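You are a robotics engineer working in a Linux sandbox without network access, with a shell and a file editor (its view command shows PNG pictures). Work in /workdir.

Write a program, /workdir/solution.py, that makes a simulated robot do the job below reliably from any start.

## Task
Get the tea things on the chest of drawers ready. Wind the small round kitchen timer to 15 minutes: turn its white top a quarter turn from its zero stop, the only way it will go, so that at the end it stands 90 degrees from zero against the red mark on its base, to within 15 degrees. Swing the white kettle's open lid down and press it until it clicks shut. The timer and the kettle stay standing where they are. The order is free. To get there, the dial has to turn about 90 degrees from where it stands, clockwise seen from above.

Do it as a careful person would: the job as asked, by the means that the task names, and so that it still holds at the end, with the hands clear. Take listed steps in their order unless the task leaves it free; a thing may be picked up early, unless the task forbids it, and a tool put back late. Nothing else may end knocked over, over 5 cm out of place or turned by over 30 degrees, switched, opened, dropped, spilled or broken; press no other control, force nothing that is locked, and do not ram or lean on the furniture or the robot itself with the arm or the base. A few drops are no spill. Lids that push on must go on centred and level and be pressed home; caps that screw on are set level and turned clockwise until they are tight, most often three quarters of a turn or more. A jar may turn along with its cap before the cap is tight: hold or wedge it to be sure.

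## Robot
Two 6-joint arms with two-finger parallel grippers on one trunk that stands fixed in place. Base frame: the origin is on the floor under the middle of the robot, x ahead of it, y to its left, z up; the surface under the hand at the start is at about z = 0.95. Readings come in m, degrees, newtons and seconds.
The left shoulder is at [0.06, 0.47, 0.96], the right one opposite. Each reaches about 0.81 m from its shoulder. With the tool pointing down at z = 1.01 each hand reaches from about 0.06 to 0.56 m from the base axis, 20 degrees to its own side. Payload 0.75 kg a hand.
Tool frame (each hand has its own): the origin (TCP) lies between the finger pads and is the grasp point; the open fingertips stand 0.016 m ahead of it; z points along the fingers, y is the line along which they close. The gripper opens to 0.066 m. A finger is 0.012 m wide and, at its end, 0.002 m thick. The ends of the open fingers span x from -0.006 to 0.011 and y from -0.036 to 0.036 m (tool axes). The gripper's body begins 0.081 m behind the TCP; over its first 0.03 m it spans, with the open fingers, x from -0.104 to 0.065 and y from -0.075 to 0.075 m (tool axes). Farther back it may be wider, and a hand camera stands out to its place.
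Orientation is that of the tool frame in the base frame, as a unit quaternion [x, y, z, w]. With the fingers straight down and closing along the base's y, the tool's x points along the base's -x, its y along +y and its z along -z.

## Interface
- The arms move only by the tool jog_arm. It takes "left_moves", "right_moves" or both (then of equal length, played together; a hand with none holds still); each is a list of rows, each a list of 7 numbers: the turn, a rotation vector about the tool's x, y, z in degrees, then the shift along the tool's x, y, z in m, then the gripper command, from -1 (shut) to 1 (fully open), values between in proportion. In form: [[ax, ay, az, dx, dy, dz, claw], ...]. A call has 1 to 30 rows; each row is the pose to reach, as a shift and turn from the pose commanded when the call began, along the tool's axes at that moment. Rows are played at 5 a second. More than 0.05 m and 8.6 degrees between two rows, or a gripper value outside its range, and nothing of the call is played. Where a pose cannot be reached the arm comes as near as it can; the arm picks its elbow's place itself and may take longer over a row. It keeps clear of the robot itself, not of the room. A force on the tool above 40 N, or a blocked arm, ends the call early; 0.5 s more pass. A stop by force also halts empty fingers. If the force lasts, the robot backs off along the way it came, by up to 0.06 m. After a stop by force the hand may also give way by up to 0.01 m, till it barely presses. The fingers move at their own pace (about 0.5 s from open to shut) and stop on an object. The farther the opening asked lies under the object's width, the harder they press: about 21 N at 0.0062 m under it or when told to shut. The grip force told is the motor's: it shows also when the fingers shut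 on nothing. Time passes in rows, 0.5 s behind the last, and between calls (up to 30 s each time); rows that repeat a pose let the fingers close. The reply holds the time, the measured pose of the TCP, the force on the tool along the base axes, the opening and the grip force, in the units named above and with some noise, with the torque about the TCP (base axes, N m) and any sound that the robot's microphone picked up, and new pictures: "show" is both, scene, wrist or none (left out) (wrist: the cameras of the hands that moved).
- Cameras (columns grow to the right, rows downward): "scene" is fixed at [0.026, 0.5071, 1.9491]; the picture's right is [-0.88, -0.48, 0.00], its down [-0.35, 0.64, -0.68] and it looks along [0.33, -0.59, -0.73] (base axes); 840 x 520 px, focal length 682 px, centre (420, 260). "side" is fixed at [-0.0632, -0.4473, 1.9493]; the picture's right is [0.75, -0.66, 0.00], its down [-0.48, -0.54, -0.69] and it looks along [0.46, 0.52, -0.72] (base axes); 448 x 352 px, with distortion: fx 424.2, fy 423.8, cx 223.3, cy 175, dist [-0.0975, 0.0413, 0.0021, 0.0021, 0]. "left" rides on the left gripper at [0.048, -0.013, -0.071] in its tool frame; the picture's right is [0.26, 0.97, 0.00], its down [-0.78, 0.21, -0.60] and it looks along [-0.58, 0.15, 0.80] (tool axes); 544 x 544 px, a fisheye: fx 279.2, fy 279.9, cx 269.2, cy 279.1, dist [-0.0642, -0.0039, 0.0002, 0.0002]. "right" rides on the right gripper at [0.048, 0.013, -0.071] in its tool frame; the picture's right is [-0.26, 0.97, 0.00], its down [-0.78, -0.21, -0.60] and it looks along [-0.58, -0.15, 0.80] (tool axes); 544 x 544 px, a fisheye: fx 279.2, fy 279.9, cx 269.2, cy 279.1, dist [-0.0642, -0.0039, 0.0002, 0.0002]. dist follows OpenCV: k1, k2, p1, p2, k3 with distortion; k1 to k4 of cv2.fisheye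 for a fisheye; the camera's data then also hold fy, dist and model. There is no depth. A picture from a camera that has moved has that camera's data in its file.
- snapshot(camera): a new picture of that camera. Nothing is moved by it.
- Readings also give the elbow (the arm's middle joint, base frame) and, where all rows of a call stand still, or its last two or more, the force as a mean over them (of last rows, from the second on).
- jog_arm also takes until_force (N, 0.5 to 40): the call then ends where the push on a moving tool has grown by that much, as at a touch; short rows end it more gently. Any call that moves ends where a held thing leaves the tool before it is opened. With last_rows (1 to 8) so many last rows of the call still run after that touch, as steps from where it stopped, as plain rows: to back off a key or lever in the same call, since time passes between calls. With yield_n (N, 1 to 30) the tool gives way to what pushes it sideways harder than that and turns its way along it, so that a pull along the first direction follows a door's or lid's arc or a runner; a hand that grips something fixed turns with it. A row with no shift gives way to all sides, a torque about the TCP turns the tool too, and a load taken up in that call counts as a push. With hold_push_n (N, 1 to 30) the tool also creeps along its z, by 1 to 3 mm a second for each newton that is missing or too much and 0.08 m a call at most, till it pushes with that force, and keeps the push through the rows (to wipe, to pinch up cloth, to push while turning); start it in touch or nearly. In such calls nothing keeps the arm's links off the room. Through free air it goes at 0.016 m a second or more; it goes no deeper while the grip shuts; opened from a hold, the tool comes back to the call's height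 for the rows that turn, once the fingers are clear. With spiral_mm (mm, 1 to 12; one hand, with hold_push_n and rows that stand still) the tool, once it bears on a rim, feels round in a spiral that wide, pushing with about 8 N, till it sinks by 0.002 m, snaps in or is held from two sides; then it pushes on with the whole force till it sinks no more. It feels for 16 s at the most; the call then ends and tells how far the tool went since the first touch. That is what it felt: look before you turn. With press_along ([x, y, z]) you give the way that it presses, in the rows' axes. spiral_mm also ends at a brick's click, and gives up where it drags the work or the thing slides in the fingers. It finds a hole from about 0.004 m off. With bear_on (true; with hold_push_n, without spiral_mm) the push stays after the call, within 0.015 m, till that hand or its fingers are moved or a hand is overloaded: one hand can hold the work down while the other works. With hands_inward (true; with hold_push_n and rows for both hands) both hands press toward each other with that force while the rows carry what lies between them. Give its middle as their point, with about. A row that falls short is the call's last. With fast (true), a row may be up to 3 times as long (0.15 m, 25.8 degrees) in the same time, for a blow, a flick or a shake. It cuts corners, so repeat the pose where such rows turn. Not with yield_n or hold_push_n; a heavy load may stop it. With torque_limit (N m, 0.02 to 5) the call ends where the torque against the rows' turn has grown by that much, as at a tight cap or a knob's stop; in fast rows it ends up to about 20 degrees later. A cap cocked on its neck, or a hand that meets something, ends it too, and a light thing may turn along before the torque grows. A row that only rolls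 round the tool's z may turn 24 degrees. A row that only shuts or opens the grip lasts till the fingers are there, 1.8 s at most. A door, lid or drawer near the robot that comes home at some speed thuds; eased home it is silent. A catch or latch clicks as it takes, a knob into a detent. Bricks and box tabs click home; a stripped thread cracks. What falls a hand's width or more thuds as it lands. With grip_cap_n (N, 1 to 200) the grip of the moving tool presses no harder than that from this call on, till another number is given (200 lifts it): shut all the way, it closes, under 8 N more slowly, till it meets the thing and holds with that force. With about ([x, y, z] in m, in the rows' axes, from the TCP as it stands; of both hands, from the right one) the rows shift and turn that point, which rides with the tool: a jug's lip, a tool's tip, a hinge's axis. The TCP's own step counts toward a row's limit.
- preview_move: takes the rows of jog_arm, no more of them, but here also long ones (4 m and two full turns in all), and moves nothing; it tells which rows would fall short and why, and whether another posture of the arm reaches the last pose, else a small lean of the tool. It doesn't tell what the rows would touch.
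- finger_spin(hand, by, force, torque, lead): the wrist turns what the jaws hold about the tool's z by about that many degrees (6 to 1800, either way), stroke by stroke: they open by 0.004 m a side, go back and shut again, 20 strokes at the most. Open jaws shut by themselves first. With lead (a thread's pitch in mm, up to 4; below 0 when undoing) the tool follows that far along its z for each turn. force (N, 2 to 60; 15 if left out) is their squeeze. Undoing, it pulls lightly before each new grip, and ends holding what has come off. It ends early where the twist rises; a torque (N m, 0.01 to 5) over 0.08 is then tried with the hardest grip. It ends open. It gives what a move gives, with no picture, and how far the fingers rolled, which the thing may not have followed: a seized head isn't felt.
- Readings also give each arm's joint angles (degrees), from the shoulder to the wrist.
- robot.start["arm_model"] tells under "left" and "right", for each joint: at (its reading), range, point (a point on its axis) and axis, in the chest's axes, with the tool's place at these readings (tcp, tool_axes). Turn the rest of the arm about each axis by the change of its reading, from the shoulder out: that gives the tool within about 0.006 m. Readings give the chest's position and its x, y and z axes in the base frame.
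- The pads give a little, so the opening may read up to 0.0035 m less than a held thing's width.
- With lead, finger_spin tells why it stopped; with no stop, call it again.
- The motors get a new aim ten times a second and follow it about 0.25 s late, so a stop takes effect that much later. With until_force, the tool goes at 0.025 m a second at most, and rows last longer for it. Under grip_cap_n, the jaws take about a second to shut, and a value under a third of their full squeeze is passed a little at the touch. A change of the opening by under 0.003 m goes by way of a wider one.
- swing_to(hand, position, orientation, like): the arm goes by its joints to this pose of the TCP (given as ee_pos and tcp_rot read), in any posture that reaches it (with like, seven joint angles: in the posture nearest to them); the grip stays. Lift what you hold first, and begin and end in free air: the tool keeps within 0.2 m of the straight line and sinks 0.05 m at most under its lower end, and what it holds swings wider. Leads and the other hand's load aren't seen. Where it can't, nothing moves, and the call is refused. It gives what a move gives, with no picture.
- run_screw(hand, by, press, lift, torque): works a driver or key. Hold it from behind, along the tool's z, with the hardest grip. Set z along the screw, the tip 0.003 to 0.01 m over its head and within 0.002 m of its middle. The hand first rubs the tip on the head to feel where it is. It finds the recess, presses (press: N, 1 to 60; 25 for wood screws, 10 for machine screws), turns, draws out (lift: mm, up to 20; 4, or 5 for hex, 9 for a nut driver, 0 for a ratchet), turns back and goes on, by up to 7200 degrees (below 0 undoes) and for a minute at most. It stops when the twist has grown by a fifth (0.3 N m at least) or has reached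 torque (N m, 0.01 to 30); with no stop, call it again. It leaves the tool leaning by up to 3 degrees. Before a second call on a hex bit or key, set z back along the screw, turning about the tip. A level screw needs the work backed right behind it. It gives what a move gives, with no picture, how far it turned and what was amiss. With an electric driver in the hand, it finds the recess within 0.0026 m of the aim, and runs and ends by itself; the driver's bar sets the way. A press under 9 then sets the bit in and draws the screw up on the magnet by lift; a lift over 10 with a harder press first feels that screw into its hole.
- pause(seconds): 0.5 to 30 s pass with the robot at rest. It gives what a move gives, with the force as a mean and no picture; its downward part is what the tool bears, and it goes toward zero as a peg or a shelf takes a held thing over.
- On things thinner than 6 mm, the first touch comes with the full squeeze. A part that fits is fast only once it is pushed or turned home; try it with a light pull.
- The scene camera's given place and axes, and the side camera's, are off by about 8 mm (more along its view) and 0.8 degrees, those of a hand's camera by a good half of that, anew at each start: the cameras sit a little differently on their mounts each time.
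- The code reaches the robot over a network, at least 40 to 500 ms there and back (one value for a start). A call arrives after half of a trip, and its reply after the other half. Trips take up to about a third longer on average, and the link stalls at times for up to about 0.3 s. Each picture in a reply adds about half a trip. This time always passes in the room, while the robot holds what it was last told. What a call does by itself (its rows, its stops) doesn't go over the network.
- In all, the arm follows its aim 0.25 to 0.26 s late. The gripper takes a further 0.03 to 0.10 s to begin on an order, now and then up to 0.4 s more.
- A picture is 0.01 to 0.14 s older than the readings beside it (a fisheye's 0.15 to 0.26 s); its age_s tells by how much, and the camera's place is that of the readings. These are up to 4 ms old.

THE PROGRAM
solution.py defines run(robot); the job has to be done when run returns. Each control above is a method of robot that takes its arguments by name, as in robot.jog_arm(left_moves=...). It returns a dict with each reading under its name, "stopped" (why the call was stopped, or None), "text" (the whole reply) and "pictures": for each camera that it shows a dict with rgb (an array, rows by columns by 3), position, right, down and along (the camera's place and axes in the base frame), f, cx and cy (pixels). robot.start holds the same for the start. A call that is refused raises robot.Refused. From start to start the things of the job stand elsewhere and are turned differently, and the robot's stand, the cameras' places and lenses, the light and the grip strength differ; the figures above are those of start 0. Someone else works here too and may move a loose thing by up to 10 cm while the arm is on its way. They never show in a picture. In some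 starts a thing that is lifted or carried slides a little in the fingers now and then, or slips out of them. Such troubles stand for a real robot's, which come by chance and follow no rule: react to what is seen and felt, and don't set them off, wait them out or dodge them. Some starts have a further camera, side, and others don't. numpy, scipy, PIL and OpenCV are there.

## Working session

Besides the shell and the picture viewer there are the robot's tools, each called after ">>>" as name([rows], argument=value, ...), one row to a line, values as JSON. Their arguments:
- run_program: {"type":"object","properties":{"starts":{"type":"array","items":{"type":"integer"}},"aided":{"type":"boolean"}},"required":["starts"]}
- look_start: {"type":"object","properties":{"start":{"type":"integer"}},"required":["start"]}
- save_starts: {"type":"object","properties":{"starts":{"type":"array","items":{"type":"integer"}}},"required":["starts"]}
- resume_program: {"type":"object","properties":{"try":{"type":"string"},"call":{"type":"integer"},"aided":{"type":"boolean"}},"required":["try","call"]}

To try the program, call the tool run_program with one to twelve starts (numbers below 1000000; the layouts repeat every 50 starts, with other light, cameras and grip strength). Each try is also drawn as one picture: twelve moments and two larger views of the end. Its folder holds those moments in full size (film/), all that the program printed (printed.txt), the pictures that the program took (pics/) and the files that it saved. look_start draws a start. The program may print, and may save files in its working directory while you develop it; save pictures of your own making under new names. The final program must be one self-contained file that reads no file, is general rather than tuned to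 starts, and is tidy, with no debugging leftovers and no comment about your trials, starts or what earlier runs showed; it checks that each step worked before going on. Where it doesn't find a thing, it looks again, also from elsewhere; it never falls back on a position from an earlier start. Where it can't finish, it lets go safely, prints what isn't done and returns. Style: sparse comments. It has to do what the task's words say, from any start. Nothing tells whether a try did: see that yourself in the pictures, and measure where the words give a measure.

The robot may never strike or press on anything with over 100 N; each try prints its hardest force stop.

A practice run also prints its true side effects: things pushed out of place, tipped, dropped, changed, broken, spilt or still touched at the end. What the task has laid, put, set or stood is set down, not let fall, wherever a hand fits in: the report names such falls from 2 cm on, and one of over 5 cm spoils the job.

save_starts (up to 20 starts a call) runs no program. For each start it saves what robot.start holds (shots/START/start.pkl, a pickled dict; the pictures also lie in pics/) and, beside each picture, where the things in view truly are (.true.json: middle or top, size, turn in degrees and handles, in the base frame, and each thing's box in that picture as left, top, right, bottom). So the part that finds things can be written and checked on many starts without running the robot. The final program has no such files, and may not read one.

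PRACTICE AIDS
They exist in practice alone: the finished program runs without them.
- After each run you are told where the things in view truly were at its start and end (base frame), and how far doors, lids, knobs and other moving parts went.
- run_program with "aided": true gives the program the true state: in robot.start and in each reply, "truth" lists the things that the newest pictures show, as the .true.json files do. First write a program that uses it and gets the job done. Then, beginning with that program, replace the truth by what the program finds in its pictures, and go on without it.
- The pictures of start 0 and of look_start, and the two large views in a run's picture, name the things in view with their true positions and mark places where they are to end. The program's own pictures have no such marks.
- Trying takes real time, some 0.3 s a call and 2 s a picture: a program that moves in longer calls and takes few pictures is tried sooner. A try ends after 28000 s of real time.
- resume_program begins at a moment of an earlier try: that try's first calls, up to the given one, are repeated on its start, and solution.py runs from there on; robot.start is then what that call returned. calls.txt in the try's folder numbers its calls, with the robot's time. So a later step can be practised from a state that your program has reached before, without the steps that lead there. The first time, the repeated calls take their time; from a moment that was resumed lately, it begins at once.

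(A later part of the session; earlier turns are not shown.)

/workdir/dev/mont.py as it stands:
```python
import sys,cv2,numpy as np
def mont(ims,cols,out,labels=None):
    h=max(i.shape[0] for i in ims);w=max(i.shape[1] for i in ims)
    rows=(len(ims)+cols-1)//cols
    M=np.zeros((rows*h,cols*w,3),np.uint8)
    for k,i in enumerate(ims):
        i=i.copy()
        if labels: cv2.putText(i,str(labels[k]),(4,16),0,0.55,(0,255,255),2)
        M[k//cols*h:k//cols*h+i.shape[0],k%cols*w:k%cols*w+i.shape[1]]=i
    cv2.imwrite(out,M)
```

```bash
cd /workdir; sed -n 295,480p dev/main.py
```

```text
    support = np.stack([np.linalg.norm(outward, axis=-1), normal[..., 2]], -1) @ DIAL_PROFILE.T
    corner = DIAL_PROFILE[support.argmax(axis=-1)]
    return centre + unit(outward) * corner[..., :1] + UP * corner[..., 1:], normal


def find_dial(view, middle, span, least):
    """The place near middle that looks most like a white knob on brown wood, if it scores at least that."""
    places = grid(middle, span, 0.005)
    hub = view.project(places)[:, None]
    spokes = view.project(dial_contour(view.position, places, 16)[0]) - hub
    inner, outer = hub + 0.75 * spokes, hub + 1.25 * spokes
    warmth = view.red - view.green
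    white = np.minimum(sample(view.blue, inner), sample(view.blue, hub + 0.3 * spokes))
    step = np.clip((white - sample(view.blue, outer)) / 0.7, -1, 1)
    brown = np.clip((sample(warmth, outer) - sample(warmth, inner)) / 0.1, -1, 1)
    scores = ((0.7 * step + 0.3 * brown) * view.shows(outer)).mean(axis=1)
    return peak(places, scores) if scores.max() > least else None


def fit_dial(view, guess, span):
    def outline(centre):
        points, normal = dial_contour(view.position, centre, 64)
        return view.edge(points, np.cross(points - view.position, normal))

    for start in (find_dial(view, guess, (span, span, 0), 0.6), guess):
        if start is not None:
            size = view.pixels(DIAL_RADIUS, start)
            centre, quality = fit_edges(view, 2, outline, start, 0.02, (4 + size / 5, 3 + size / 10, 4, 3))
            if quality > 0.6:
                return centre
    raise Setback("the hand camera does not show the timer")


def unroll(view, shade, centre, azimuths, low, high):
    """The mean shade of a band round the timer's side."""
    points = centre + DIAL_RADIUS * level(azimuths) + UP * np.linspace(low, high, 8)[:, None, None]
    return sample(shade, view.project(points)).mean(axis=0)


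def zero_scores(view, centre):
    """For each azimuth, how well the dial's print agrees with its zero standing there."""
    aside = np.arange(-58, 59)
    azimuths = bearing(view.position - centre) + aside
    weight = np.cos(np.radians(aside))
    on_dial = azimuths - CIRCLE[:, None]
    numerals = sum(np.abs(wrap(on_dial - at)) < width / 2 for at, width in NUMERALS.items())
    ticks = sum(np.abs(wrap(2 * (on_dial - at))) < 2 for at in TICKS)
    scores = np.zeros(len(CIRCLE))
    for printed, low, high in ((numerals, -0.004, 0.003), (ticks, -0.0105, -0.0055)):
        shade = unroll(view, view.green, centre, azimuths, low, high)
        ink = np.vstack([grey_closing(shade, 21) - shade, gaussian_filter1d(1.0 * printed, 1.7)])
        ink = unit((ink - np.average(ink, axis=1, weights=weight ** 2)[:, None]) * weight)
        scores += ink[1:] @ ink[0] / 2
    return scores


def find_mark(view, centre):
    """The azimuth of the red mark on the timer's base, if it shows."""
    azimuths = bearing(view.position - centre) + np.arange(-75, 76)
    redness = gaussian_filter1d(unroll(view, view.red - view.green, centre, azimuths, -0.023, -0.015), 1.5)
    redness = (redness - median_filter(redness, 41))[15:-15]
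    return azimuths[15 + redness.argmax()] if redness.max() > 0.15 else None


class Arm:
    """Kinematics. A posture is six joint angles: bearing, shoulder (down), elbow, and the wrist's three."""

    def __init__(self, start, side):
        model = start["arm_model"][side]
        joints = np.array([*np.array(model["point"])[[1, 3, 5]], model["tcp"]])
        self.shoulder = start["chest position"] + joints[0] @ np.array(start["chest axes"])
        self.upper, self.fore, self.tool = np.linalg.norm(np.diff(joints, axis=0), axis=1)

    def posture(self, place, rotation, point=TIPS):
        """The posture that brings this point of the tool to the place; stretched out, if that is too far."""
        wrist = place - rotation.apply(point + self.tool * UP) - self.shoulder
        span = np.linalg.norm(wrist, axis=-1)
        elbow = np.arccos(np.clip((span ** 2 - self.upper ** 2 - self.fore ** 2) / (2 * self.upper * self.fore), -1, 1))
        rise = np.arcsin(wrist[..., 2] / span) + np.arctan2(np.sin(elbow), self.upper / self.fore + np.cos(elbow))
        arm = bearing(wrist), -np.degrees(rise), np.degrees(elbow)
        hand = turn("ZY", arm[0], arm[1] + arm[2]).inv() * rotation * turn("ZY", 0, -90)
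        return np.concatenate([np.stack(arm, -1), hand.as_euler("XYX", degrees=True)], -1)

    def pose(self, posture):
        azimuth, shoulder, elbow, *wrist = posture.T
        upper, fore = turn("ZY", azimuth, shoulder), turn("ZY", azimuth, shoulder + elbow)
        rotation = fore * turn("XYX", *wrist) * turn("ZY", 0, 90)
        links = upper.apply([self.upper, 0, 0]) + fore.apply([self.fore, 0, 0]) + rotation.apply(self.tool * UP)
        return Pose(self.shoulder + links, rotation)

    def reaches(self, posture):
        _, shoulder, elbow, twist, bend, roll = posture.T
        return ((shoulder > -130) & (elbow > 22) & (elbow < 150)
                & (np.abs(twist) < 80) & (bend > 14) & (bend < 118) & (np.abs(roll) < 165))

    def levers(self, posture):
        """How far the tips sink per degree of each joint."""
        heights = self.pose(posture + np.vstack([np.zeros(6), np.eye(6)])).point(TIPS)[:, 2]
        return heights[0] - heights[1:]

    def raised(self, posture, height):
        """The posture lifted by the shoulder alone, which keeps the other joints' friction out of it."""
        return posture - SHOULDER * height / self.levers(posture)[1]

    def clearance(self, postures, posts):
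        """For each posture, the gap between the hand and the nearest of some upright cylinders."""
        pose = self.pose(postures)
        posts = np.array(posts)
        apart = np.stack([pose.point(ball[:3]) for ball in HAND_BALLS], -2)[..., None, :] - posts[:, :3]
        beside, above = np.hypot(apart[..., 0], apart[..., 1]) - posts[:, 3], apart[..., 2]
        gap = np.where((beside > 0) & (above > 0), np.hypot(beside, above), np.maximum(beside, above))
        return (gap - HAND_BALLS[:, 3:]).min(axis=(-2, -1))


class Hand(Arm):
    """One arm with its gripper and camera. Postures are true ones: the readings plus the wrist's slack."""

    def __init__(self, robot, side):
        super().__init__(robot.start, side)
        self.robot, self.side = robot, side
        self.claw = 1.0
        self.clicks = 0
        self.slack = np.zeros(6)
        self.mount, self.mount_quality = None, -1
        self.take(robot.start)
        self.home = self.aim = self.read

    def take(self, reply):
        self.reply = reply
        self.read = self.posture(self.reading("ee_pos"), Rot.from_quat(self.reading("tcp_rot")), 0)
        self.clicks += "click" in reply["text"]

    def reading(self, name):
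        return np.array(self.reply[f"{self.side}_{name}"])

    @property
    def now(self):
        return self.read + self.slack

    def play(self, aims, **options):
        for part in np.array_split(np.array(aims), -(-len(aims) // 22)):
            origin, poses = self.pose(self.aim), self.pose(part)
            rows = np.c_[(origin.rotation.inv() * poses.rotation).as_rotvec(degrees=True),
                         origin.local(poses.position), np.full(len(part), self.claw)]
            self.take(self.robot.jog_arm(**{f"{self.side}_moves": rows.tolist()}, **options))
            self.aim = self.read if self.reply["stopped"] else part[-1]
            if self.reply["stopped"]:
                raise Setback(self.reply["stopped"])

    def glide(self, aim, step):
        poses = self.pose(np.linspace(self.aim, aim, 21))
        shifts = np.linalg.norm(np.diff(poses.position, axis=0), axis=1)
        turns = np.degrees((poses.rotation[1:] * poses.rotation[:-1].inv()).magnitude())
        count = int(20 * max(shifts.max() / step, turns.max() / 7.5)) + 1
        self.play([*np.linspace(self.aim, aim, count + 1)[1:], aim])

    def move(self, posture, step=0.025):
        lag = SHOULDER_LAG * self.levers(posture)[1] if posture[1] < self.now[1] else 0
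        self.glide(posture - self.slack - lag * SHOULDER, step)

    def settle(self, posture, within):
        """Go on to a posture nearby, making up for the joints' lag till the tips are that near it."""
        for _ in range(7):
            self.glide(self.aim + posture - self.now, 0.005)
            miss = self.pose(posture).local(self.pose(self.now).point(TIPS)) - TIPS
            if np.linalg.norm(miss * [0.6, 1, 0.6]) < within:
                return

    def travel(self, goal, posts):
        """Move through free air, as high as it takes to pass the posts."""
        routes = []
        for lift in (0, 0.04, 0.1, 0.2):
            bends = [self.raised(self.now, lift), self.raised(goal, lift)]
            path = np.linspace([self.now, *bends], [*bends, goal], 25).reshape(-1, 6)
            routes.append((min(self.clearance(path, posts).min(), 0.04) - 0.05 * lift, bends if lift else []))
        for posture in [*max(routes, key=lambda route: route[0])[1], goal]:
            self.move(posture)

    def grip(self, claw):
        if claw != self.claw:
            self.claw = claw
            self.play([self.aim] * 2)

    def lift(self, height):
        self.move(self.raised(self.now, height), 0.01) if self.reply["stopped"] else self.glide(
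            self.raised(self.aim, height) - SHOULDER * SHOULDER_LAG * self.levers(self.now)[1], 0.01)
```

```bash
cd /workdir; grep -v fit_edges runs/009_start0/trace.txt | cut -c1-190 | sed -n 15,200p | grep -v -e plan_grip | head -150
```

```text
  10.1 pic 4 left [[[0.299, 0.093, 0.998], 0.0], [[0.551, -0.113, 1.206], 81.8], [[0.299, 0.093, 0.967], -55.0, 0]]
  10.1   sight seen [ 0.6  1.1 60.9] dial [0.2853 0.0905 0.999 ] slack [-1.4  3.1  1.9]
  10.1 pic 5 left [[[0.299, 0.093, 0.998], 0.0], [[0.551, -0.113, 1.206], 81.8], [[0.299, 0.093, 0.967], -55.0, 0]]
  10.1   sight seen [ 0.6  1.1 60.8] dial [0.2853 0.0908 0.9991] slack [-1.3  3.2  2. ]
  13.0   play l tips [0.2774 0.1018 1.0697] lead [-1.2  4.5 17.5] rv [-12.4  -7.   -7.3] F [  7.7 -12.2   3.2] Tz -0.03 w 0.0662 0.0 dq [-2.  -0.4] el 67
  15.1   play l tips [0.2803 0.1001 1.055 ] lead [ 1.2 -0.3  6.3] rv [-12.5  -5.5  -5.7] F [-8.3 12.4 -6.9] Tz 0.03 w 0.0662 0.0 dq [-0.2 -0.8] el 67
  16.5   play l tips [0.2822 0.0975 1.0447] lead [ 0.9 -1.4  5.3] rv [-12.7  -4.5  -4.7] F [-8.8 13.5 -6.8] Tz 0.02 w 0.0662 0.1 dq [-0.1 -0.8] el 66
  16.5 pic 6 left [[[0.299, 0.093, 0.998], 0.0], [[0.551, -0.113, 1.206], 81.8], [[0.299, 0.093, 0.967], -55.0, 0]]
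  16.5   sight seen [-0.8 -2.1 46.4] dial [0.2848 0.0908 0.9988] slack [-1.4  3.2  1.8]
  18.6   play l tips [0.2841 0.0937 1.024 ] lead [ 0.  -1.7  4.9] rv [-12.6  -2.6  -3. ] F [-3.6  8.  -2.2] Tz -0.05 w 0.0662 0.0 dq [-0.1 -0.7] el 66
  18.6 pic 7 left [[[0.299, 0.093, 0.998], 0.0], [[0.551, -0.113, 1.206], 81.8], [[0.299, 0.093, 0.967], -55.0, 0]]
  18.6   sight seen [-0.1 -1.  25.4] dial [0.2846 0.0914 0.9987] slack [-1.4  3.3  1.8]
  20.2   play l tips [0.2831 0.093  1.0134] lead [ 0.8 -2.   3. ] rv [-12.7  -1.7  -2.1] F [ 0.8 -0.7  5.8] Tz -0.05 w 0.0662 0.1 dq [ 0.2 -0.9] el 67
  21.3   play l tips [0.2827 0.0926 1.0105] lead [ 1.9 -1.6  4. ] rv [-12.8  -1.7  -1.6] F [-2.1  4.6  0.7] Tz -0.05 w 0.0662 0.0 dq [ 0.3 -1.1] el 67
  22.3   play l tips [0.2831 0.0927 1.0089] lead [ 2.5 -1.2  6.8] rv [-12.8  -1.5  -1.3] F [-8.1 12.9 -5.3] Tz 0.01 w 0.0662 0.1 dq [-0.  -1.2] el 67
  23.4   play l tips [0.2837 0.0927 1.0112] lead [ 2.6 -0.9  7.3] rv [-12.7  -1.5  -1.3] F [-7.4 11.4 -5.9] Tz -0.03 w 0.0662 0.1 dq [-0.3 -0.8] el 66
  25.1   play l tips [0.2856 0.0907 0.998 ] lead [ 1.8 -0.7  2.7] rv [-12.6  -0.3  -0.7] F [-2.1  2.1  3.2] Tz 0.0 w 0.0662 0.0 dq [ 0.  -0.6] el 66
  26.1   play l tips [0.2867 0.0912 0.9945] lead [-0.3 -0.6  1.9] rv [-12.7  -0.1  -0.1] F [-1.3  4.2  1.9] Tz 0.0 w 0.0662 0.0 dq [-0.1 -0.3] el 66
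  27.1   play l tips [0.2858 0.0912 0.9931] lead [-1.5 -0.4  2.4] rv [-12.8   0.    0.1] F [0.8 1.1 2.4] Tz -0.05 w 0.0662 0.0 dq [-0.3 -0. ] el 67
  27.1 pic 8 left [[[0.299, 0.093, 0.998], 0.0], [[0.551, -0.113, 1.206], 81.8], [[0.299, 0.093, 0.967], -55.0, 0]]
  27.1   sight seen [ 0.5 -0.3 -5.6] dial [0.2853 0.091  0.9987] slack [-1.4  3.3  1.8]
  28.6   play l tips [0.2857 0.0912 0.9929] lead [-1.4 -0.4  2.6] rv [-12.8   0.    0.1] F [ 2.9 -3.1  8.8] Tz -0.06 w 0.0605 21.1 dq [-0.3 -0.1] el 67
  30.5   play l tips [0.2853 0.0914 0.9907] lead [ -3.7   3.7 -24. ] rv [-12.7   0.1   0.1] F [ 2.  -3.1 25.2] Tz 0.01 w 0.0605 21.2 dq [2.2 1.2] el 67
  35.4   play l tips [0.2854 0.0926 0.9879] lead [ -4.    2.  -21.2] rv [-105.1    0.4   -0.2] F [ 4.1 -4.8 25. ] Tz 0.1 w 0.0604 21.0 dq [2.2 0.8] el 67
  37.0   play l tips [0.2854 0.0926 0.9881] lead [-1.4 -0.4  2.4] rv [-105.1    0.5   -0.1] F [  8.5 -12.   14.9] Tz -0.03 w 0.0604 21.3 dq [-0.3 -0. ] el 67
  37.0   twist 92.3
  38.2   play l tips [0.284  0.0928 0.9875] lead [ 0.  -0.5  3. ] rv [-105.2    0.5   -0.2] F [-0.1  1.9  2.1] Tz -0.03 w 0.066 0.1 dq [-0.2 -0.2] el 68
  40.9   play l tips [0.2776 0.1009 1.0556] lead [-0.8  3.5 16.9] rv [-105.4   -5.8    6. ] F [  7.6 -14.8   4.8] Tz 0.04 w 0.066 0.0 dq [-2.  -0.2] el 68
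  40.9   turn_dial left head -13 lean 0.0 stroke 93
  40.9 pic 9 left [[[0.298, 0.094, 0.998], 93.5], [[0.551, -0.113, 1.206], 81.8], [[0.298, 0.094, 0.967], -55.0, 0]]
  40.9   sight seen [-0.7  3.  57.7] dial [0.2847 0.0923 0.9989] slack [-1.4  3.3  1.8]
  40.9 lean 0 F 8 feed 0 dial,base,dx,dy [94.  0. -1.  1.]
  44.7   play l tips [0.2761 0.1047 1.0683] lead [-0.7  3.2 18.7] rv [-12.7  -6.6  -6.9] F [ 1.6 -4.5 -3.7] Tz -0.01 w 0.066 0.1 dq [-2.1 -0.4] el 67
  46.8   play l tips [0.2798 0.1019 1.0583] lead [ 1.6 -2.1  3.9] rv [-12.1  -5.8  -6.3] F [-5.8  8.7 -3.4] Tz -0.02 w 0.066 0.1 dq [ 0.1 -0.7] el 67
  48.4   play l tips [0.2825 0.0982 1.0424] lead [ 0.3 -2.4  4.9] rv [-12.6  -4.4  -4.8] F [-5.6  9.2 -3. ] Tz 0.06 w 0.066 0.1 dq [-0.  -0.8] el 67
  48.4 pic 10 left [[[0.298, 0.094, 0.998], 92.7], [[0.551, -0.113, 1.206], 81.8], [[0.298, 0.094, 0.967], -55.0, 0]]
  48.4   sight seen [ 0.3 -1.9 44.3] dial [0.2842 0.0921 0.9986] slack [-1.4  3.3  1.8]
  50.3   play l tips [0.2831 0.0941 1.0239] lead [-0.1 -1.7  4.3] rv [-12.8  -2.8  -2.8] F [-6.7 14.3 -6.9] Tz -0.05 w 0.066 0.0 dq [-0.2 -0.4] el 67
  50.3 pic 11 left [[[0.298, 0.094, 0.998], 92.5], [[0.551, -0.113, 1.206], 81.8], [[0.298, 0.094, 0.967], -55.0, 0]]
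  50.3   sight seen [-0.2 -0.7 25.6] dial [0.2841 0.092  0.9985] slack [-1.4  3.3  1.8]
  52.0   play l tips [0.2836 0.0925 1.0139] lead [-0.3 -1.   1.6] rv [-12.5  -2.1  -2. ] F [ 1.4 -0.7  6.3] Tz -0.03 w 0.066 0.1 dq [ 0.  -0.3] el 67
  53.0   play l tips [0.2832 0.0931 1.011 ] lead [-0.2 -0.6  2. ] rv [-12.7  -1.9  -1.7] F [0.3 1.4 3.7] Tz 0.02 w 0.066 0.0 dq [ 0.1 -0.5] el 67
  54.7   play l tips [0.2821 0.0929 0.9915] lead [ 1.8 -1.5  4.1] rv [-12.8   0.6   0.3] F [-6.  10.1 -3.5] Tz 0.02 w 0.066 0.0 dq [-0.  -0.7] el 67
  55.7   play l tips [0.2837 0.0917 0.9928] lead [ 2.1 -1.2  4.9] rv [-12.8   0.5   0. ] F [-9.  14.5 -5.7] Tz 0.04 w 0.066 0.0 dq [-0.3 -0.5] el 67
  55.7 pic 12 left [[[0.298, 0.094, 0.998], 92.0], [[0.551, -0.113, 1.206], 81.8], [[0.298, 0.094, 0.967], -55.0, 0]]
  55.7   sight seen [-1.   0.6 -5.9] dial [0.2849 0.092  0.9987] slack [-1.4  3.3  1.8]
  57.2   play l tips [0.2841 0.0915 0.9929] lead [ 1.7 -1.   4.8] rv [-12.8   0.3   0.1] F [-3.1  2.9  2.3] Tz 0.03 w 0.0607 20.8 dq [-0.3 -0.4] el 67
  59.1   play l tips [0.2839 0.0912 0.9925] lead [ 0.7  1.2 -9.3] rv [-12.9   0.3   0.1] F [ 3.3 -5.7 20.7] Tz 0.0 w 0.0607 21.2 dq [0.9 0.4] el 67
  63.9   play l tips [0.2858 0.0919 0.9925] lead [-0.9  1.8 -9.3] rv [-105.2    0.3    0.2] F [  7.6 -11.4  22.6] Tz 0.1 w 0.0607 21.1 dq [0.7 0.7] el 67
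  65.2   play l tips [0.2858 0.092  0.9927] lead [ 1.7 -1.1  4.7] rv [-105.3    0.5    0.2] F [-4.   6.4 -0.2] Tz -0.07 w 0.0607 21.2 dq [-0.4 -0.3] el 67
  65.2   twist 92.5
  66.5   play l tips [0.2859 0.0919 0.9927] lead [ 1.6 -1.   4.7] rv [-105.3    0.4    0.1] F [-5.   5.9 -0.1] Tz 0.06 w 0.066 0.1 dq [-0.4 -0.2] el 67
  69.1   play l tips [0.2815 0.1018 1.0612] lead [-1.7  2.2 18. ] rv [-105.5   -5.7    7.1] F [ 4.3 -9.  -0.1] Tz 0.04 w 0.066 0.1 dq [-1.9 -0.5] el 67
  69.1   turn_dial left head -13 lean 0.0 stroke 93
  69.1 pic 13 left [[[0.299, 0.093, 0.998], 183.1], [[0.551, -0.113, 1.206], 81.8], [[0.299, 0.093, 0.967], -56.0, 0]]
  69.1   sight seen [-2.9 -1.6 63.5] dial [0.2851 0.0913 0.9987] slack [-1.4  3.3  1.8]
  69.1 lean 0 F 4 feed 0 dial,base,dx,dy [90. -1.  1. -1.]
  73.0   play l tips [0.2783 0.1034 1.0702] lead [-2.3  3.3 16.7] rv [-12.6  -6.9  -7.3] F [  7.9 -12.3   4.3] Tz -0.03 w 0.066 0.0 dq [-2.  -0.3] el 67
  75.0   play l tips [0.2797 0.101  1.0569] lead [ 0.4 -2.   3.1] rv [-12.2  -5.5  -5.9] F [-4.4  8.5 -3.8] Tz -0.01 w 0.066 0.0 dq [-0.  -0.5] el 67
  76.5   play l tips [0.2812 0.0965 1.0409] lead [ 1.  -1.6  5.5] rv [-12.5  -4.3  -4.7] F [-6.6 12.9 -6.1] Tz -0.01 w 0.066 0.0 dq [-0.2 -0.7] el 67
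  76.5 pic 14 left [[[0.299, 0.093, 0.998], 182.3], [[0.551, -0.113, 1.206], 81.8], [[0.299, 0.093, 0.967], -56.0, 0]]
  76.5   sight seen [-1.  -1.1 42.7] dial [0.2842 0.0911 0.9987] slack [-1.4  3.3  1.8]
  78.3   play l tips [0.283  0.0938 1.0237] lead [ 0.6 -1.7  5.3] rv [-12.6  -2.6  -3. ] F [-7.5 12.6 -5.7] Tz 0.02 w 0.066 0.0 dq [-0.2 -0.7] el 67
  78.3 pic 15 left [[[0.299, 0.093, 0.998], 182.2], [[0.551, -0.113, 1.206], 81.8], [[0.299, 0.093, 0.967], -56.0, 0]]
  78.3   sight seen [-1.2 -1.  25.2] dial [0.2848 0.091  0.9986] slack [-1.4  3.3  1.8]
  80.0   play l tips [0.2842 0.0927 1.0121] lead [ 0.5 -2.1  4.7] rv [-12.7  -2.   -1.7] F [-3.9  7.9 -1. ] Tz 0.03 w 0.066 0.0 dq [ 0.  -0.9] el 67
  81.6   play l tips [0.285  0.0909 0.9946] lead [ 0.3 -2.1  3.6] rv [-12.9   0.    0.1] F [-5.9 10.7 -2.6] Tz -0.06 w 0.066 0.0 dq [-0.  -0.6] el 66
  81.6 pic 16 left [[[0.299, 0.093, 0.998], 181.8], [[0.551, -0.113, 1.206], 81.8], [[0.299, 0.093, 0.967], -56.0, 0]]
  81.6   sight seen [-0.1  0.3 -4. ] dial [0.2851 0.0912 0.9986] slack [-1.4  3.3  1.8]
  83.1   play l tips [0.2851 0.0909 0.9946] lead [ 0.3 -2.1  3.6] rv [-12.9  -0.1   0.1] F [-4.1  7.7  0.4] Tz 0.02 w 0.0607 21.0 dq [ 0.  -0.7] el 66
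  85.0   play l tips [0.2834 0.0914 0.9848] lead [ -2.6   4.6 -29.5] rv [-13.    1.    0.8] F [ 5.1 -9.2 35.9] Tz 0.02 w 0.0609 21.5 dq [2.9 1.3] el 67
  88.0 TEXT jog_arm ['stopped in row 13 (left hand): the force on the tool passed its limit at 40 N (the readings are from after the stop); the commanded pose is now the measured one']
  88.0 SETBACK play stopped in row 13 (left hand): the force on the tool passed its limit at 40 N (the readings are from after the stop); the commanded pose is now the measured one
  88.0 SETBACK twist stopped in row 13 (left hand): the force on the tool passed its limit at 40 N (the readings are from after the stop); the commanded pose is now the measured one
  89.3   play l tips [0.2836 0.0913 0.9849] lead [-0.   0.1  0. ] rv [-58.1   1.2  -0.2] F [ 3.8 -5.9  4.1] Tz 0.0 w 0.0659 0.1 dq [-0.  0.] el 67
  92.1   play l tips [0.2773 0.1005 1.0594] lead [-0.2  2.   7.5] rv [-58.1  -8.5  -0.2] F [  6.2 -12.3   2.1] Tz 0.01 w 0.0659 0.0 dq [-1.   0.1] el 67
  92.1 SETBACK turn_dial stopped in row 13 (left hand): the force on the tool passed its limit at 40 N (the readings are from after the stop); the commanded pose is now the measured one
  92.1 pic 17 left [[[0.298, 0.092, 0.998], 182.3], [[0.551, -0.113, 1.206], 81.8], [[0.298, 0.092, 0.967], -101.0, 0]]
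  92.1   sight seen [-2.6  0.  61.4] dial [0.2833 0.0905 0.999 ] slack [-1.4  3.3  1.8]
  92.1 lean 0 F 12 feed 0 dial,base,dx,dy [ -1. -45.  -1.  -1.]
  95.0   play l tips [0.2795 0.1044 1.0807] lead [-0.8  2.4  6.3] rv [ -7.6 -28.5 -10.4] F [  6.6 -14.2   5.5] Tz 0.1 w 0.0659 0.0 dq [-1.2  0.3] el 82
  97.4   play l tips [0.2812 0.0998 1.0573] lead [ 1.1 -2.1 -6.9] rv [ -9.6 -26.5  -7.8] F [-0.4 -1.8  6.2] Tz 0.1 w 0.0659 0.0 dq [0.8 0.1] el 83
  98.8   play l tips [0.2828 0.0962 1.0413] lead [ 0.7 -1.8 -4.2] rv [-10.8 -25.4  -6. ] F [-1.   5.2  1.6] Tz 0.06 w 0.0659 0.2 dq [ 0.7 -0.2] el 83
  98.8 pic 18 left [[[0.298, 0.092, 0.998], 181.6], [[0.551, -0.113, 1.206], 81.8], [[0.298, 0.092, 0.967], -101.0, 0]]
  98.8   sight seen [17.6 -1.1 40.5] dial [0.2831 0.0908 0.9974] slack [-1.4  3.3  1.8]
 100.7   play l tips [0.2836 0.0941 1.0217] lead [ 0.7 -2.2 -3.4] rv [-11.7 -24.   -3.3] F [-2.8 10.  -2.8] Tz -0.12 w 0.0659 0.0 dq [ 0.6 -0.2] el 83
 100.7 pic 19 left [[[0.298, 0.092, 0.998], 181.4], [[0.551, -0.113, 1.206], 81.8], [[0.298, 0.092, 0.967], -101.0, 0]]
 100.7   sight seen [ 9.  -1.9 22.8] dial [0.2839 0.0908 0.9973] slack [-1.4  3.3  1.8]
 102.4   play l tips [0.284  0.0923 1.0106] lead [ 1.7 -2.4 -3.4] rv [-12.2 -23.1  -2. ] F [-5.4  8.7 -1.5] Tz 0.09 w 0.0659 0.0 dq [ 0.5 -0.1] el 83
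 104.1   play l tips [0.2864 0.0902 0.9934] lead [ 0.9 -2.2 -4.3] rv [-13.1 -22.1  -0.1] F [-5.6 11.2 -4.7] Tz -0.06 w 0.0659 0.1 dq [ 0.6 -0.1] el 83
 104.1 pic 20 left [[[0.298, 0.092, 0.998], 181.1], [[0.551, -0.113, 1.206], 81.8], [[0.298, 0.092, 0.967], -101.0, 0]]
 104.1   sight seen [ 0.8  0.5 -4.7] dial [0.2841 0.0913 0.9974] slack [-1.4  3.3  1.8]
 105.6   play l tips [0.2868 0.0899 0.9936] lead [ 0.5 -1.9 -4.5] rv [-13.  -22.1  -0. ] F [-5.4 13.8  0.7] Tz -0.11 w 0.0613 21.5 dq [0.5 0.2] el 83
 107.4   play l tips [0.2865 0.09   0.9926] lead [ -4.3   5.7 -35.4] rv [-13.2 -22.4   0.2] F [ 2.6 -5.2 28.5] Tz 0.15 w 0.0613 20.5 dq [3.  1.8] el 83
 112.2   play l tips [0.28   0.0955 0.9753] lead [  0.1   0.4 -16.9] rv [-104.8  -20.9   -1.5] F [-7.3  8.1  8.9] Tz 0.19 w 0.0611 20.8 dq [ 2.5 -0.5] el 85
 113.5   play l tips [0.2812 0.0935 0.9754] lead [ 0.7  0.5 -4. ] rv [-104.7  -21.3   -1.2] F [ 4.  -4.2  8.4] Tz -0.26 w 0.0611 20.8 dq [0.4 0.1] el 85
 113.5   twist 92.1
 114.7   play l tips [0.2817 0.0936 0.9748] lead [ 0.2  0.3 -3.4] rv [-104.8  -21.4   -1. ] F [ 1.6 -4.1  5. ] Tz -0.09 w 0.066 0.0 dq [ 0.5 -0.1] el 86
 117.4   play l tips [0.2764 0.1007 1.0461] lead [-1.1  1.3  7.1] rv [-108.2  -26.6    7.6] F [  8.3 -10.9   3.7] Tz -0.13 w 0.066 0.1 dq [-0.9 -0. ] el 86
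 117.4   turn_dial left head -13 lean 0.0 stroke 93
 117.4 pic 21 left [[[0.295, 0.097, 0.998], 186.1], [[0.551, -0.113, 1.206], 81.8], [[0.295, 0.097, 0.967], 178.0, 0]]
 117.4   sight seen [18.1  0.1 44. ] dial [0.281  0.0957 0.999 ] slack [-1.4  3.3  1.8]
 117.4 lean 22 F 8 feed 0 dial,base,dx,dy [  4. -81.  -3.   5.]
 121.4   play l tips [0.2771 0.112  1.0764] lead [-0.9  0.2 10.2] rv [ -7.7 -28.1 -10.1] F [ 2.2 -1.3 -7.6] Tz -0.17 w 0.066 0.1 dq [-1.1 -0.4] el 84
 123.8   play l tips [0.2784 0.104  1.0569] lead [ 1.6 -3.5 -2.7] rv [ -9.5 -26.6  -7.8] F [-4.6  9.8 -2.7] Tz 0.11 w 0.066 0.0 dq [ 0.7 -0.4] el 84
 125.2   play l tips [0.2798 0.1012 1.0442] lead [ 2. -3. -3.] rv [-10.5 -25.7  -6.1] F [-5.2  9.5 -3.4] Tz 0.08 w 0.066 0.0 dq [ 0.7 -0.4] el 84
 125.2 pic 22 left [[[0.295, 0.097, 0.998], 185.3], [[0.551, -0.113, 1.206], 81.8], [[0.295, 0.097, 0.967], 178.0, 0]]
 125.2   sight seen [18.9 -0.3 44. ] dial [0.2808 0.096  0.9965] slack [-1.4  3.3  1.8]
 127.4   play l tips [0.2829 0.0967 1.0233] lead [ 0.5 -1.  -4.8] rv [-11.6 -24.4  -3.7] F [-3.1  5.8 -1.6] Tz 0.02 w 0.066 0.1 dq [0.5 0.2] el 84
 127.4 pic 23 left [[[0.295, 0.097, 0.998], 185.1], [[0.551, -0.113, 1.206], 81.8], [[0.295, 0.097, 0.967], 178.0, 0]]
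 127.4   sight seen [12.5  0.4 22.6] dial [0.2807 0.0961 0.9976] slack [-1.4  3.3  1.8]
 129.1   play l tips [0.2824 0.0977 1.0136] lead [-0.1 -1.5 -7.5] rv [-12.2 -23.6  -2.5] F [-0.3 -0.9  5.1] Tz 0.03 w 0.066 0.0 dq [0.9 0.1] el 84
 130.1   play l tips [0.2823 0.0976 1.0086] lead [-0.6 -1.7 -5.2] rv [-11.8 -23.2  -2.1] F [-3.3  6.6 -0.6] Tz -0.09 w 0.066 0.1 dq [ 0.7 -0.1] el 84
 131.2   play l tips [0.2824 0.0982 1.0085] lead [-1.2 -2.4 -2.7] rv [-12.2 -23.1  -1.7] F [-0.9  5.4 -1.9] Tz -0.02 w 0.066 0.0 dq [ 0.4 -0.1] el 84
 132.2   play l tips [0.2811 0.0982 1.0085] lead [-0.5 -3.2 -0.2] rv [-12.2 -23.   -1.7] F [-2.3 11.2 -5.1] Tz -0.16 w 0.066 0.0 dq [ 0.2 -0.3] el 84
 133.2   play l tips [0.281  0.0973 1.0097] lead [ 0.3 -3.1  1.1] rv [-12.2 -23.1  -1.8] F [-3.2  9.4 -6.5] Tz -0.08 w 0.066 0.1 dq [ 0.  -0.2] el 84
 134.9   play l tips [0.2821 0.0938 0.998 ] lead [ 1.  -1.5 -4.3] rv [-13.1 -22.6  -0.8] F [-4.5 11.1 -3.2] Tz -0.09 w 0.066 0.0 dq [ 0.6 -0.1] el 84
 136.1   play l tips [0.283  0.0948 0.9938] lead [ 0.6 -0.6 -5.2] rv [-13.  -22.1  -0.1] F [-2.9  4.7  0.2] Tz 0.05 w 0.066 0.0 dq [0.6 0.1] el 84
 137.2   play l tips [0.283  0.0948 0.9938] lead [ 0.2  0.3 -6. ] rv [-12.6 -22.2  -0.2] F [-2.   5.3  0.3] Tz -0.13 w 0.066 0.0 dq [0.5 0.3] el 84
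 137.2 pic 24 left [[[0.295, 0.097, 0.998], 184.2], [[0.551, -0.113, 1.206], 81.8], [[0.295, 0.097, 0.967], 178.0, 0]]
 137.2   sight seen [ 0.4  1.3 -4. ] dial [0.2814 0.0965 0.9973] slack [-1.4  3.3  1.8]
 139.2   play l tips [0.2831 0.0951 0.9935] lead [ 0.   0.  -5.7] rv [-12.6 -22.   -0.1] F [-0.6  2.2  3.8] Tz 0.07 w 0.0608 20.6 dq [0.4 0.4] el 84
 141.0   play l tips [0.2828 0.0955 0.9935] lead [ -5.1   7.9 -22.9] rv [-12.5 -22.3  -0.3] F [  5.6 -13.1  18. ] Tz -0.06 w 0.0608 21.3 dq [1.3 1.9] el 84
 145.8   play l tips [0.2791 0.0981 0.9898] lead [ -2.7   4.8 -32. ] rv [-105.   -22.3    0. ] F [-6.5  8.4 18.4] Tz 0.11 w 0.0608 20.1 dq [3.6 0.6] el 86
 147.5   play l tips [0.2793 0.0979 0.9901] lead [ 0.5 -0.1 -4.9] rv [-104.6  -22.6    0. ] F [ 6.3 -5.4 10.6] Tz -0.2 w 0.0608 20.7 dq [0.6 0.1] el 86
 147.5   twist 91.9
 148.5   play l tips [0.2798 0.0987 0.9871] lead [ 0.1 -0.9 -2. ] rv [-104.4  -22.5    0.2] F [ 4.7 -4.4  5.2] Tz -0.04 w 0.066 0.0 dq [ 0.6 -0.5] el 87
 151.1   play l tips [0.2724 0.1078 1.0592] lead [-0.8  0.1  7. ] rv [-108.5  -27.9    9.3] F [11.6 -9.8  4.1] Tz -0.09 w 0.066 0.0 dq [-0.5 -0.6] el 87
 151.1   turn_dial left head -13 lean 0.0 stroke 93
 151.1 pic 25 left [[[0.292, 0.101, 0.998], 275.4], [[0.551, -0.113, 1.206], 81.8], [[0.292, 0.101, 0.967], 179.0, 0]]
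 151.1   sight seen [22.3 -0.4 56.8] dial [0.2786 0.0988 0.9991] slack [-1.4  3.3  1.8]
 151.1 lean 22 F 8 feed 1 dial,base,dx,dy [89.  1. -3.  4.]
 152.6   play l tips [0.2675 0.1113 1.0758] lead [-0.6 -0.2 10.4] rv [-109.4  -27.9   10.6] F [ 2.8 -1.3 -8.5] Tz 0.07 w 0.066 0.1 dq [-0.5 -1. ] el 86
 154.9   play l tips [0.272  0.1041 1.0571] lead [ 1.9 -2.7 -2.6] rv [-109.6  -26.6    7.6] F [-9.4  8.  -6.7] Tz 0.12 w 0.066 0.1 dq [ 1.  -0.7] el 84
 156.3   play l tips [0.2739 0.102  1.0473] lead [ 1.6 -2.4 -5.9] rv [-108.7  -26.1    6.4] F [-3.7  3.7  1.2] Tz 0.02 w 0.066 0.1 dq [ 1.1 -0.4] el 85
 156.3 pic 26 left [[[0.292, 0.101, 0.998], 274.9], [[0.551, -0.113, 1.206], 81.8], [[0.292, 0.101, 0.967], 179.0, 0]]
 156.3   sight seen [20.   0.5 44.5] dial [0.2786 0.0989 0.9988] slack [-1.4  3.3  1.8]
 158.4   play l tips [0.2777 0.0992 1.0245] lead [-0.3 -1.6 -6.5] rv [-107.2  -24.4    3.8] F [-0.9  1.7  4. ] Tz -0.07 w 0.066 0.0 dq [ 1.  -0.2] el 85
 158.4 pic 27 left [[[0.292, 0.101, 0.998], 274.6], [[0.551, -0.113, 1.206], 81.8], [[0.292, 0.101, 0.967], 179.0, 0]]
 158.4   sight seen [10.3 -0.2 23.6] dial [0.2788 0.0985 0.9987] slack [-1.4  3.3  1.8]
 160.1   play l tips [0.278  0.0979 1.0108] lead [-1.3 -1.3 -5.2] rv [-106.5  -23.4    2. ] F [-3.9  5.2  1. ] Tz 0.05 w 0.066 0.1 dq [ 0.9 -0.2] el 85
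 161.1   play l tips [0.2772 0.0979 1.0107] lead [-1.4 -1.1 -3.9] rv [-106.8  -23.3    2. ] F [-1.   0.8  1. ] Tz 0.13 w 0.066 0.1 dq [ 0.7 -0.2] el 85
 162.8   play l tips [0.2771 0.0978 0.9951] lead [-0.2 -2.  -4.9] rv [-106.2  -21.9   -0. ] F [-5.7  7.4 -1.5] Tz 0.09 w 0.066 0.1 dq [ 0.9 -0.4] el 85
 163.8   play l tips [0.2772 0.0975 0.9928] lead [ 0.8 -2.8 -3.6] rv [-106.   -21.9   -0.3] F [-8.  10.1 -2.6] Tz 0.07 w 0.066 0.0 dq [ 0.9 -0.5] el 85
 164.9   play l tips [0.2774 0.0973 0.9929] lead [ 1.6 -3.3 -2.4] rv [-105.7  -21.9   -0.4] F [-6.3  7.  -2.8] Tz -0.01 w 0.066 0.0 dq [ 0.9 -0.7] el 85
 165.9   play l tips [0.2789 0.0969 0.9931] lead [ 1.1 -3.5 -1.5] rv [-105.7  -21.9    0. ] F [-3.1  5.9 -0.4] Tz -0.05 w 0.066 0.1 dq [ 0.9 -0.8] el 85
 165.9 pic 28 left [[[0.292, 0.101, 0.998], 273.9], [[0.551, -0.113, 1.206], 81.8], [[0.292, 0.101, 0.967], 179.0, 0]]
 165.9   sight seen [-0.7 -0.1 -6.1] dial [0.2792 0.0985 0.999 ] slack [-1.4  3.3  1.8]
 167.4   play l tips [0.279  0.0964 0.9933] lead [ 1.  -3.  -1.7] rv [-105.9  -22.     0.2] F [-5.8  7.4  0.1] Tz -0.02 w 0.0609 20.9 dq [ 0.8 -0.8] el 85
 169.3   play l tips [0.2778 0.0981 0.9895] lead [ -4.9   8.4 -29.8] rv [-105.7  -22.1   -0.4] F [ 11.3 -12.6  26. ] Tz -0.02 w 0.0608 21.2 dq [2.7 1.4] el 86
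```

```bash
cd /workdir; sed -n 478,516p dev/main.py; grep -v -e fit_edges -e plan_grip runs/009_start8/trace.txt | grep -e 'w 0.06[01]' -e lean -e TEXT -e renew | cut -c1-190; grep -v -e fit_edges -e plan_grip runs/009_start8/trace.txt | sed -n 12,32p | cut -c1-190
```

```text
    def lift(self, height):
        self.move(self.raised(self.now, height), 0.01) if self.reply["stopped"] else self.glide(
            self.raised(self.aim, height) - SHOULDER * SHOULDER_LAG * self.levers(self.now)[1], 0.01)

    def press_down(self, force):
        down = self.pose(self.now).rotation.inv().apply(-UP)
        self.play([self.aim] * 15, hold_push_n=force, press_along=down.tolist())

    def renew_aim(self):
        """An absolute move to where the hand is makes the commanded pose known."""
        self.aim = self.read
        self.take(self.robot.swing_to(hand=self.side, position=self.reading("ee_pos").tolist(),
                                      orientation=self.reading("tcp_rot").tolist(),
                                      like=self.reading("joint angles").tolist()))

    def twist(self, centre, angle):
        """Turn clockwise about the vertical through centre, bearing down; gives how far the hand went round."""
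        start, lag = self.pose(self.now), self.aim - self.now
        turns = turn("ZY", np.linspace(0, -angle, int(abs(angle) / 5) + 2), 0)
        postures = self.posture(centre, turns * start.rotation, start.local(centre))
        aims = np.array([p + lag + PRESS_FORCE * self.levers(p) * GIVE for p in postures])
        if FEED:
            rate = np.gradient(postures, axis=0)
            aims[:, 1] += FEED * SHOULDER_LAG * self.levers(self.now)[1] * np.clip(rate[:, 1] / 0.15, -1, 0)
        self.play([*np.linspace(self.aim, aims[0], 6)[1:], aims[0]])
        self.play([*aims, aims[-1]])
        self.glide(self.now + lag, 0.008)
        return -(self.pose(self.now).rotation * start.rotation.inv()).as_rotvec(degrees=True)[2]

    def look(self):
        reply = self.robot.snapshot(camera=self.side)
        self.clicks += "click" in reply["text"]
        self.picture = View(reply["pictures"][self.side])
        if self.mount_quality < 0.85:
            read = self.pose(self.read)
            mount, quality = fit_mount(self.picture.placed(read.local(self.picture.position),
                                                           read.rotation.inv().apply(self.picture.axes)))
            if quality > self.mount_quality:
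                self.mount, self.mount_quality = mount, quality
   1.6   renew_aim r tips [ 0.3003 -0.4696  1.1422] lead [-0.   0.   0.1] rv [-0.2  0.3  0.1] F [-0.1  0.   5.2] Tz -0.03 w 0.066 0.1 dq [ 0. -0.] el 80
  21.6   play r tips [ 0.3482 -0.0103  0.9922] lead [1.5 0.9 7.5] rv [104.4  -2.3  -0.1] F [1.8 4.  6.8] Tz -0.01 w 0.0611 32.9 dq [-0.1 -1.3] el 25
  23.6 TEXT jog_arm ['stopped in row 6 (right hand): the force on the tool passed its limit at 40 N (the readings are from after the stop); the commanded pose is now the measured one']
  27.7 lean 0 F 8 feed 0 dial,base,dx,dy [0. 0. 0. 0.]
  47.6   play r tips [ 0.3474 -0.0099  0.9919] lead [ 0.1  1.9 -4.8] rv [104.2  -2.4   0. ] F [-15.7 -25.5  -4.3] Tz 0.0 w 0.0607 32.8 dq [ 0.9 -0.7] el 26
  49.4   play r tips [ 0.3476 -0.0099  0.9918] lead [ -0.6   0.7 -23.6] rv [104.3  -2.4   0. ] F [-13.4 -21.6   2.3] Tz 0.02 w 0.0607 32.3 dq [2.4 0.2] el 26
  54.2   play r tips [ 0.3479 -0.0096  0.9919] lead [ -0.4   0.2 -23.8] rv [12.  -2.2  0.1] F [-12.8 -21.7   3.8] Tz 0.08 w 0.0606 33.3 dq [2.2 0.7] el 25
  55.7   play r tips [ 0.3477 -0.0092  0.9918] lead [ 0.2  1.5 -4.8] rv [12.1 -2.1 -0. ] F [-11.2 -18.4  -1.9] Tz -0.05 w 0.0606 33.5 dq [ 0.5 -0. ] el 24
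  59.7   turn_dial right head 104 lean 2.5 stroke 93
  59.7 lean 0 F 4 feed 0 dial,base,dx,dy [90. -2.  0.  1.]
  84.0   play r tips [ 0.3479 -0.009   0.991 ] lead [-0.4  2.1 -4.1] rv [104.6  -2.3   0.1] F [-11.1 -19.3  -0.2] Tz -0.01 w 0.0608 33.4 dq [ 0.9 -0.9] el 25
  85.4 TEXT jog_arm ['stopped in row 4 (right hand): the force on the tool passed its limit at 40 N (the readings are from after the stop); the commanded pose is now the measured one']
  89.2 lean 0 F 12 feed 0 dial,base,dx,dy [-3.  0.  0.  0.]
 109.1   play r tips [ 0.3472 -0.0072  0.9909] lead [ 0.1 -0.4  1.3] rv [104.4 -21.8   0.4] F [2.  2.5 0.8] Tz -0.07 w 0.0608 33.1 dq [-0.2  0.1] el 52
 111.0   play r tips [ 0.3476 -0.0077  0.9909] lead [ -3.   -7.  -39.8] rv [104.3 -22.    0.4] F [ 6.5 10.  25.6] Tz -0.03 w 0.0608 33.4 dq [3.1 1.8] el 52
 112.6 TEXT jog_arm ['stopped in row 6 (right hand): the force on the tool passed its limit at 40 N (the readings are from after the stop); the commanded pose is now the measured one']
 116.4 lean 22 F 8 feed 0 dial,base,dx,dy [12.  2. -2. -2.]
 127.9   play r tips [ 0.3453 -0.0084  0.9924] lead [-0.7 -0.8 -6.9] rv [104.7 -22.2   0.2] F [-7.  -8.   0.3] Tz -0.05 w 0.0606 33.1 dq [0.4 0.6] el 53
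 129.7   play r tips [ 0.3449 -0.0095  0.9924] lead [ -3.7  -7.8 -26.3] rv [104.6 -22.3   0.1] F [15.3 20.1 23. ] Tz -0.06 w 0.0606 33.1 dq [1.5 1.9] el 53
 134.5   play r tips [ 0.3473 -0.013   0.991 ] lead [ -4.7  -3.7 -45.6] rv [ 11.6 -22.2  -0.3] F [ -9.9 -21.9  17.8] Tz 0.19 w 0.0606 33.0 dq [4.  1.4] el 54
 136.5   play r tips [ 0.3474 -0.0122  0.9912] lead [-0.5 -1.5 -6.2] rv [ 11.5 -22.4  -0.3] F [1.5 1.  5.2] Tz 0.03 w 0.0606 33.2 dq [0.3 0.7] el 54
 140.5   turn_dial right head 105 lean 2.5 stroke 93
 140.5 lean 22 F 8 feed 1 dial,base,dx,dy [94.  2. -1. -2.]
 157.9   play r tips [ 0.3449 -0.0103  0.9917] lead [-0.5 -0.8 -3.8] rv [104.5 -21.7   0.3] F [-8.3 -8.7  0.9] Tz -0.05 w 0.0607 33.4 dq [-0.1  0.8] el 53
 159.8 TEXT jog_arm ['stopped in row 6 (right hand): the force on the tool passed its limit at 40 N (the readings are from after the stop); the commanded pose is now the measured one']
 163.9 lean 22 F 12 feed 1 dial,base,dx,dy [-2.  0.  0.  0.]
   8.9   fit_mount [ 0.0535  0.0141 -0.0794] 0.85
   8.9   sight seen [  0.3   0.7 112.5] dial [ 0.3453 -0.0105  0.996 ] slack [-1.5 -0.9  0.4]
  10.6   play r tips [ 0.3388 -0.0194  1.0521] lead [ 0.4 -0.7  6.8] rv [58.2 -8.9  0.2] F [-16.5 -24.  -14.2] Tz -0.1 w 0.066 0.1 dq [-0.8  0.1] el 32
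  10.6 pic 4 right [[[0.34, -0.005, 0.998], 0.0], [[0.551, -0.113, 1.206], 81.8], [[0.34, -0.005, 0.967], 139.0, 0]]
  10.6   sight seen [-2.3 -1.1 56.5] dial [ 0.3465 -0.0103  0.9968] slack [-1.6 -1.1  0.1]
  10.6 pic 5 right [[[0.34, -0.005, 0.998], 0.0], [[0.551, -0.113, 1.206], 81.8], [[0.34, -0.005, 0.967], 139.0, 0]]
  10.6   sight seen [-2.2 -1.2 56.4] dial [ 0.3465 -0.0106  0.9968] slack [-1.7 -1.1  0.1]
  13.4   play r tips [ 0.3404 -0.019   1.0632] lead [ 0.2 -0.5  7.8] rv [104.9  -7.4  -5.4] F [-17.6 -25.  -15.6] Tz -0.06 w 0.066 0.0 dq [-0.7 -0.2] el 27
  15.2   play r tips [ 0.3433 -0.0146  1.0462] lead [ 0.8 -0.3  3.3] rv [104.8  -6.5  -4.5] F [-0.4 -0.2  4. ] Tz 0.01 w 0.066 0.0 dq [-0.1 -0.4] el 27
  15.2 pic 6 right [[[0.34, -0.005, 0.998], 0.0], [[0.551, -0.113, 1.206], 81.8], [[0.34, -0.005, 0.967], 139.0, 0]]
  15.2   sight seen [ 2.3 -0.5 49.5] dial [ 0.3469 -0.0101  0.997 ] slack [-1.7 -1.2  0. ]
  17.2   play r tips [ 0.345  -0.0124  1.0173] lead [1.2 0.  7.8] rv [105.   -4.4  -1.8] F [-18.6 -26.4 -12.1] Tz -0.04 w 0.066 0.1 dq [-0.4 -0.8] el 26
  17.2 pic 7 right [[[0.34, -0.005, 0.998], 0.0], [[0.551, -0.113, 1.206], 81.8], [[0.34, -0.005, 0.967], 139.0, 0]]
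  17.2   sight seen [ 0.1 -2.3 20.1] dial [ 0.3482 -0.0101  0.9974] slack [-1.8 -1.3 -0.4]
  18.6   play r tips [ 0.3472 -0.0112  1.0107] lead [1.5 0.3 7.4] rv [104.8  -3.8  -1.5] F [-15.5 -25.7 -11.7] Tz 0.03 w 0.066 0.1 dq [-0.2 -1.2] el 26
  20.2   play r tips [ 0.348  -0.0104  0.9922] lead [1.7 1.  7.5] rv [104.4  -2.3  -0.1] F [-15.5 -23.3  -9.4] Tz 0.01 w 0.066 0.1 dq [-0.  -1.4] el 26
  20.2 pic 8 right [[[0.34, -0.005, 0.998], 0.0], [[0.551, -0.113, 1.206], 81.8], [[0.34, -0.005, 0.967], 139.0, 0]]
  20.2   sight seen [-0.6 -0.2 -5.2] dial [ 0.3481 -0.01    0.9974] slack [-1.8 -1.3 -0.4]
  21.6   play r tips [ 0.3482 -0.0103  0.9922] lead [1.5 0.9 7.5] rv [104.4  -2.3  -0.1] F [1.8 4.  6.8] Tz -0.01 w 0.0611 32.9 dq [-0.1 -1.3] el 25
  23.6 TEXT jog_arm ['stopped in row 6 (right hand): the force on the tool passed its limit at 40 N (the readings are from after the stop); the commanded pose is now the measured one']
  23.6 SETBACK play stopped in row 6 (right hand): the force on the tool passed its limit at 40 N (the readings are from after the stop); the commanded pose is now the measured one
```

```bash
cd /workdir; cat dev/p1.py; cat dev/common.py; ls runs/009_start8; ls shots | tr '\n' ' '
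```

```text
from common import *
from main import *
import time
np.set_printoptions(suppress=True,precision=3)
class R: pass
for s in range(40):
    r=R();r.start=start(s);j=Job(r);T=truth(s);t=time.time()
    f=j.survey([View(r.start['pictures']['scene'])]);t1=time.time()-t
    j.dial=np.array(T['dial']['centre']);j.kettle=Kettle(np.array(T['kettle lid']['pivot'])+[0,.062,-.199],90.,LID_OPEN)
    h,fr,sp=j.plan_push();j.kettle=j.kettle._replace(lid=0);t=time.time()
    g=j.plan_grip(93,j.hands);t2=time.time()-t;H=g[0];az=bearing(j.dial-H.shoulder)
    gap=H.clearance(H.posture(j.dial,tool_frame(g[1]-np.linspace(0,g[3],10),g[2])),j.kettle.posts()).min()
    j.hand=H;H.mount=R();H.mount.position=np.array([.048,0,-.071]);mk=T['kitchen timer']['yaw']-90 if 'kitchen timer' in T else az
    h2,f2,sp=j.plan_view(np.exp(-(wrap(CIRCLE-mk)/8)**2));P=h2.posture(j.dial,f2,sp);e=h2.pose(P).point(H.mount.position)
    print(s,f,h.side,(fr*tool_frame(0,0).inv()).as_euler('ZYX',degrees=True).round()[:2],'|',H.side,f"aside {g[1]-g[3]/2-az:.0f} lean {g[2]} stroke {g[3]} gap {gap:.3f} | view {h2.side} mk {wrap(mk-az):.0f} vis {j.mark_visibility(e)[int(mk)%360]:.2f} gap {h2.clearance(P,j.posts()):.3f} {sp} t {t1:.2f} {t2:.2f}")
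import json,glob,pickle,numpy as np
def truth(s):
    T={}
    for f in glob.glob(f'/workdir/shots/{s}/pics/*.true.json'):
        for t in json.load(open(f))['things']: T[t['name']]=t
    return T
def start(s): return pickle.load(open(f'/workdir/shots/{s}/start.pkl','rb'))
import cv2
from mont import mont
class Cam:
    def __init__(s,d):
        s.p=np.array(d['position'],float);s.R=np.array([d['right'],d['down'],d['along']],float)
        s.f=np.array([d['f'],d.get('fy',d['f'])]);s.c=np.array([d['cx'],d['cy']]);s.k=np.array(d.get('dist',np.zeros(5)),float);s.fish=d.get('model')=='fisheye';s.rgb=d.get('rgb')
    def project(s,P):
        q=(np.asarray(P,float)-s.p)@s.R.T
        if s.fish:
            r=np.hypot(q[...,0],q[...,1])+1e-12;t=np.arctan2(r,q[...,2]);k=s.k
            xy=q[...,:2]*(t*(1+k[0]*t**2+k[1]*t**4+k[2]*t**6+k[3]*t**8)/r)[...,None]
        else:
            x,y=q[...,0]/q[...,2],q[...,1]/q[...,2];k1,k2,p1,p2,k3=s.k;r=x*x+y*y;g=1+k1*r+k2*r*r+k3*r**3
            xy=np.stack([x*g+2*p1*x*y+p2*(r+2*x*x),y*g+p1*(r+2*y*y)+2*p2*x*y],-1)
        return xy*s.f+s.c
def ring(c,r,z,n=48):
    a=np.linspace(0,2*np.pi,n,endpoint=False);return np.stack([c[0]+r*np.cos(a),c[1]+r*np.sin(a),z+0*a],1)
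def dots(im,uv,col=(0,255,0),k=1):
    for u in np.reshape(uv,(-1,2)):
        if np.all(np.abs(u)<1e4): cv2.circle(im,tuple(np.round(((u+.5)*k-.5)*8).astype(int)),8,col,-1,cv2.LINE_AA,3)
calls.txt
film
film.png
log.pkl
pics
printed.txt
solution.py
trace.txt
0 1 10 11 12 13 14 15 16 17 18 19 2 20 21 22 23 24 25 26 27 28 29 3 30 31 32 33 34 35 36 37 38 39 4 5 6 7 8 9 
```

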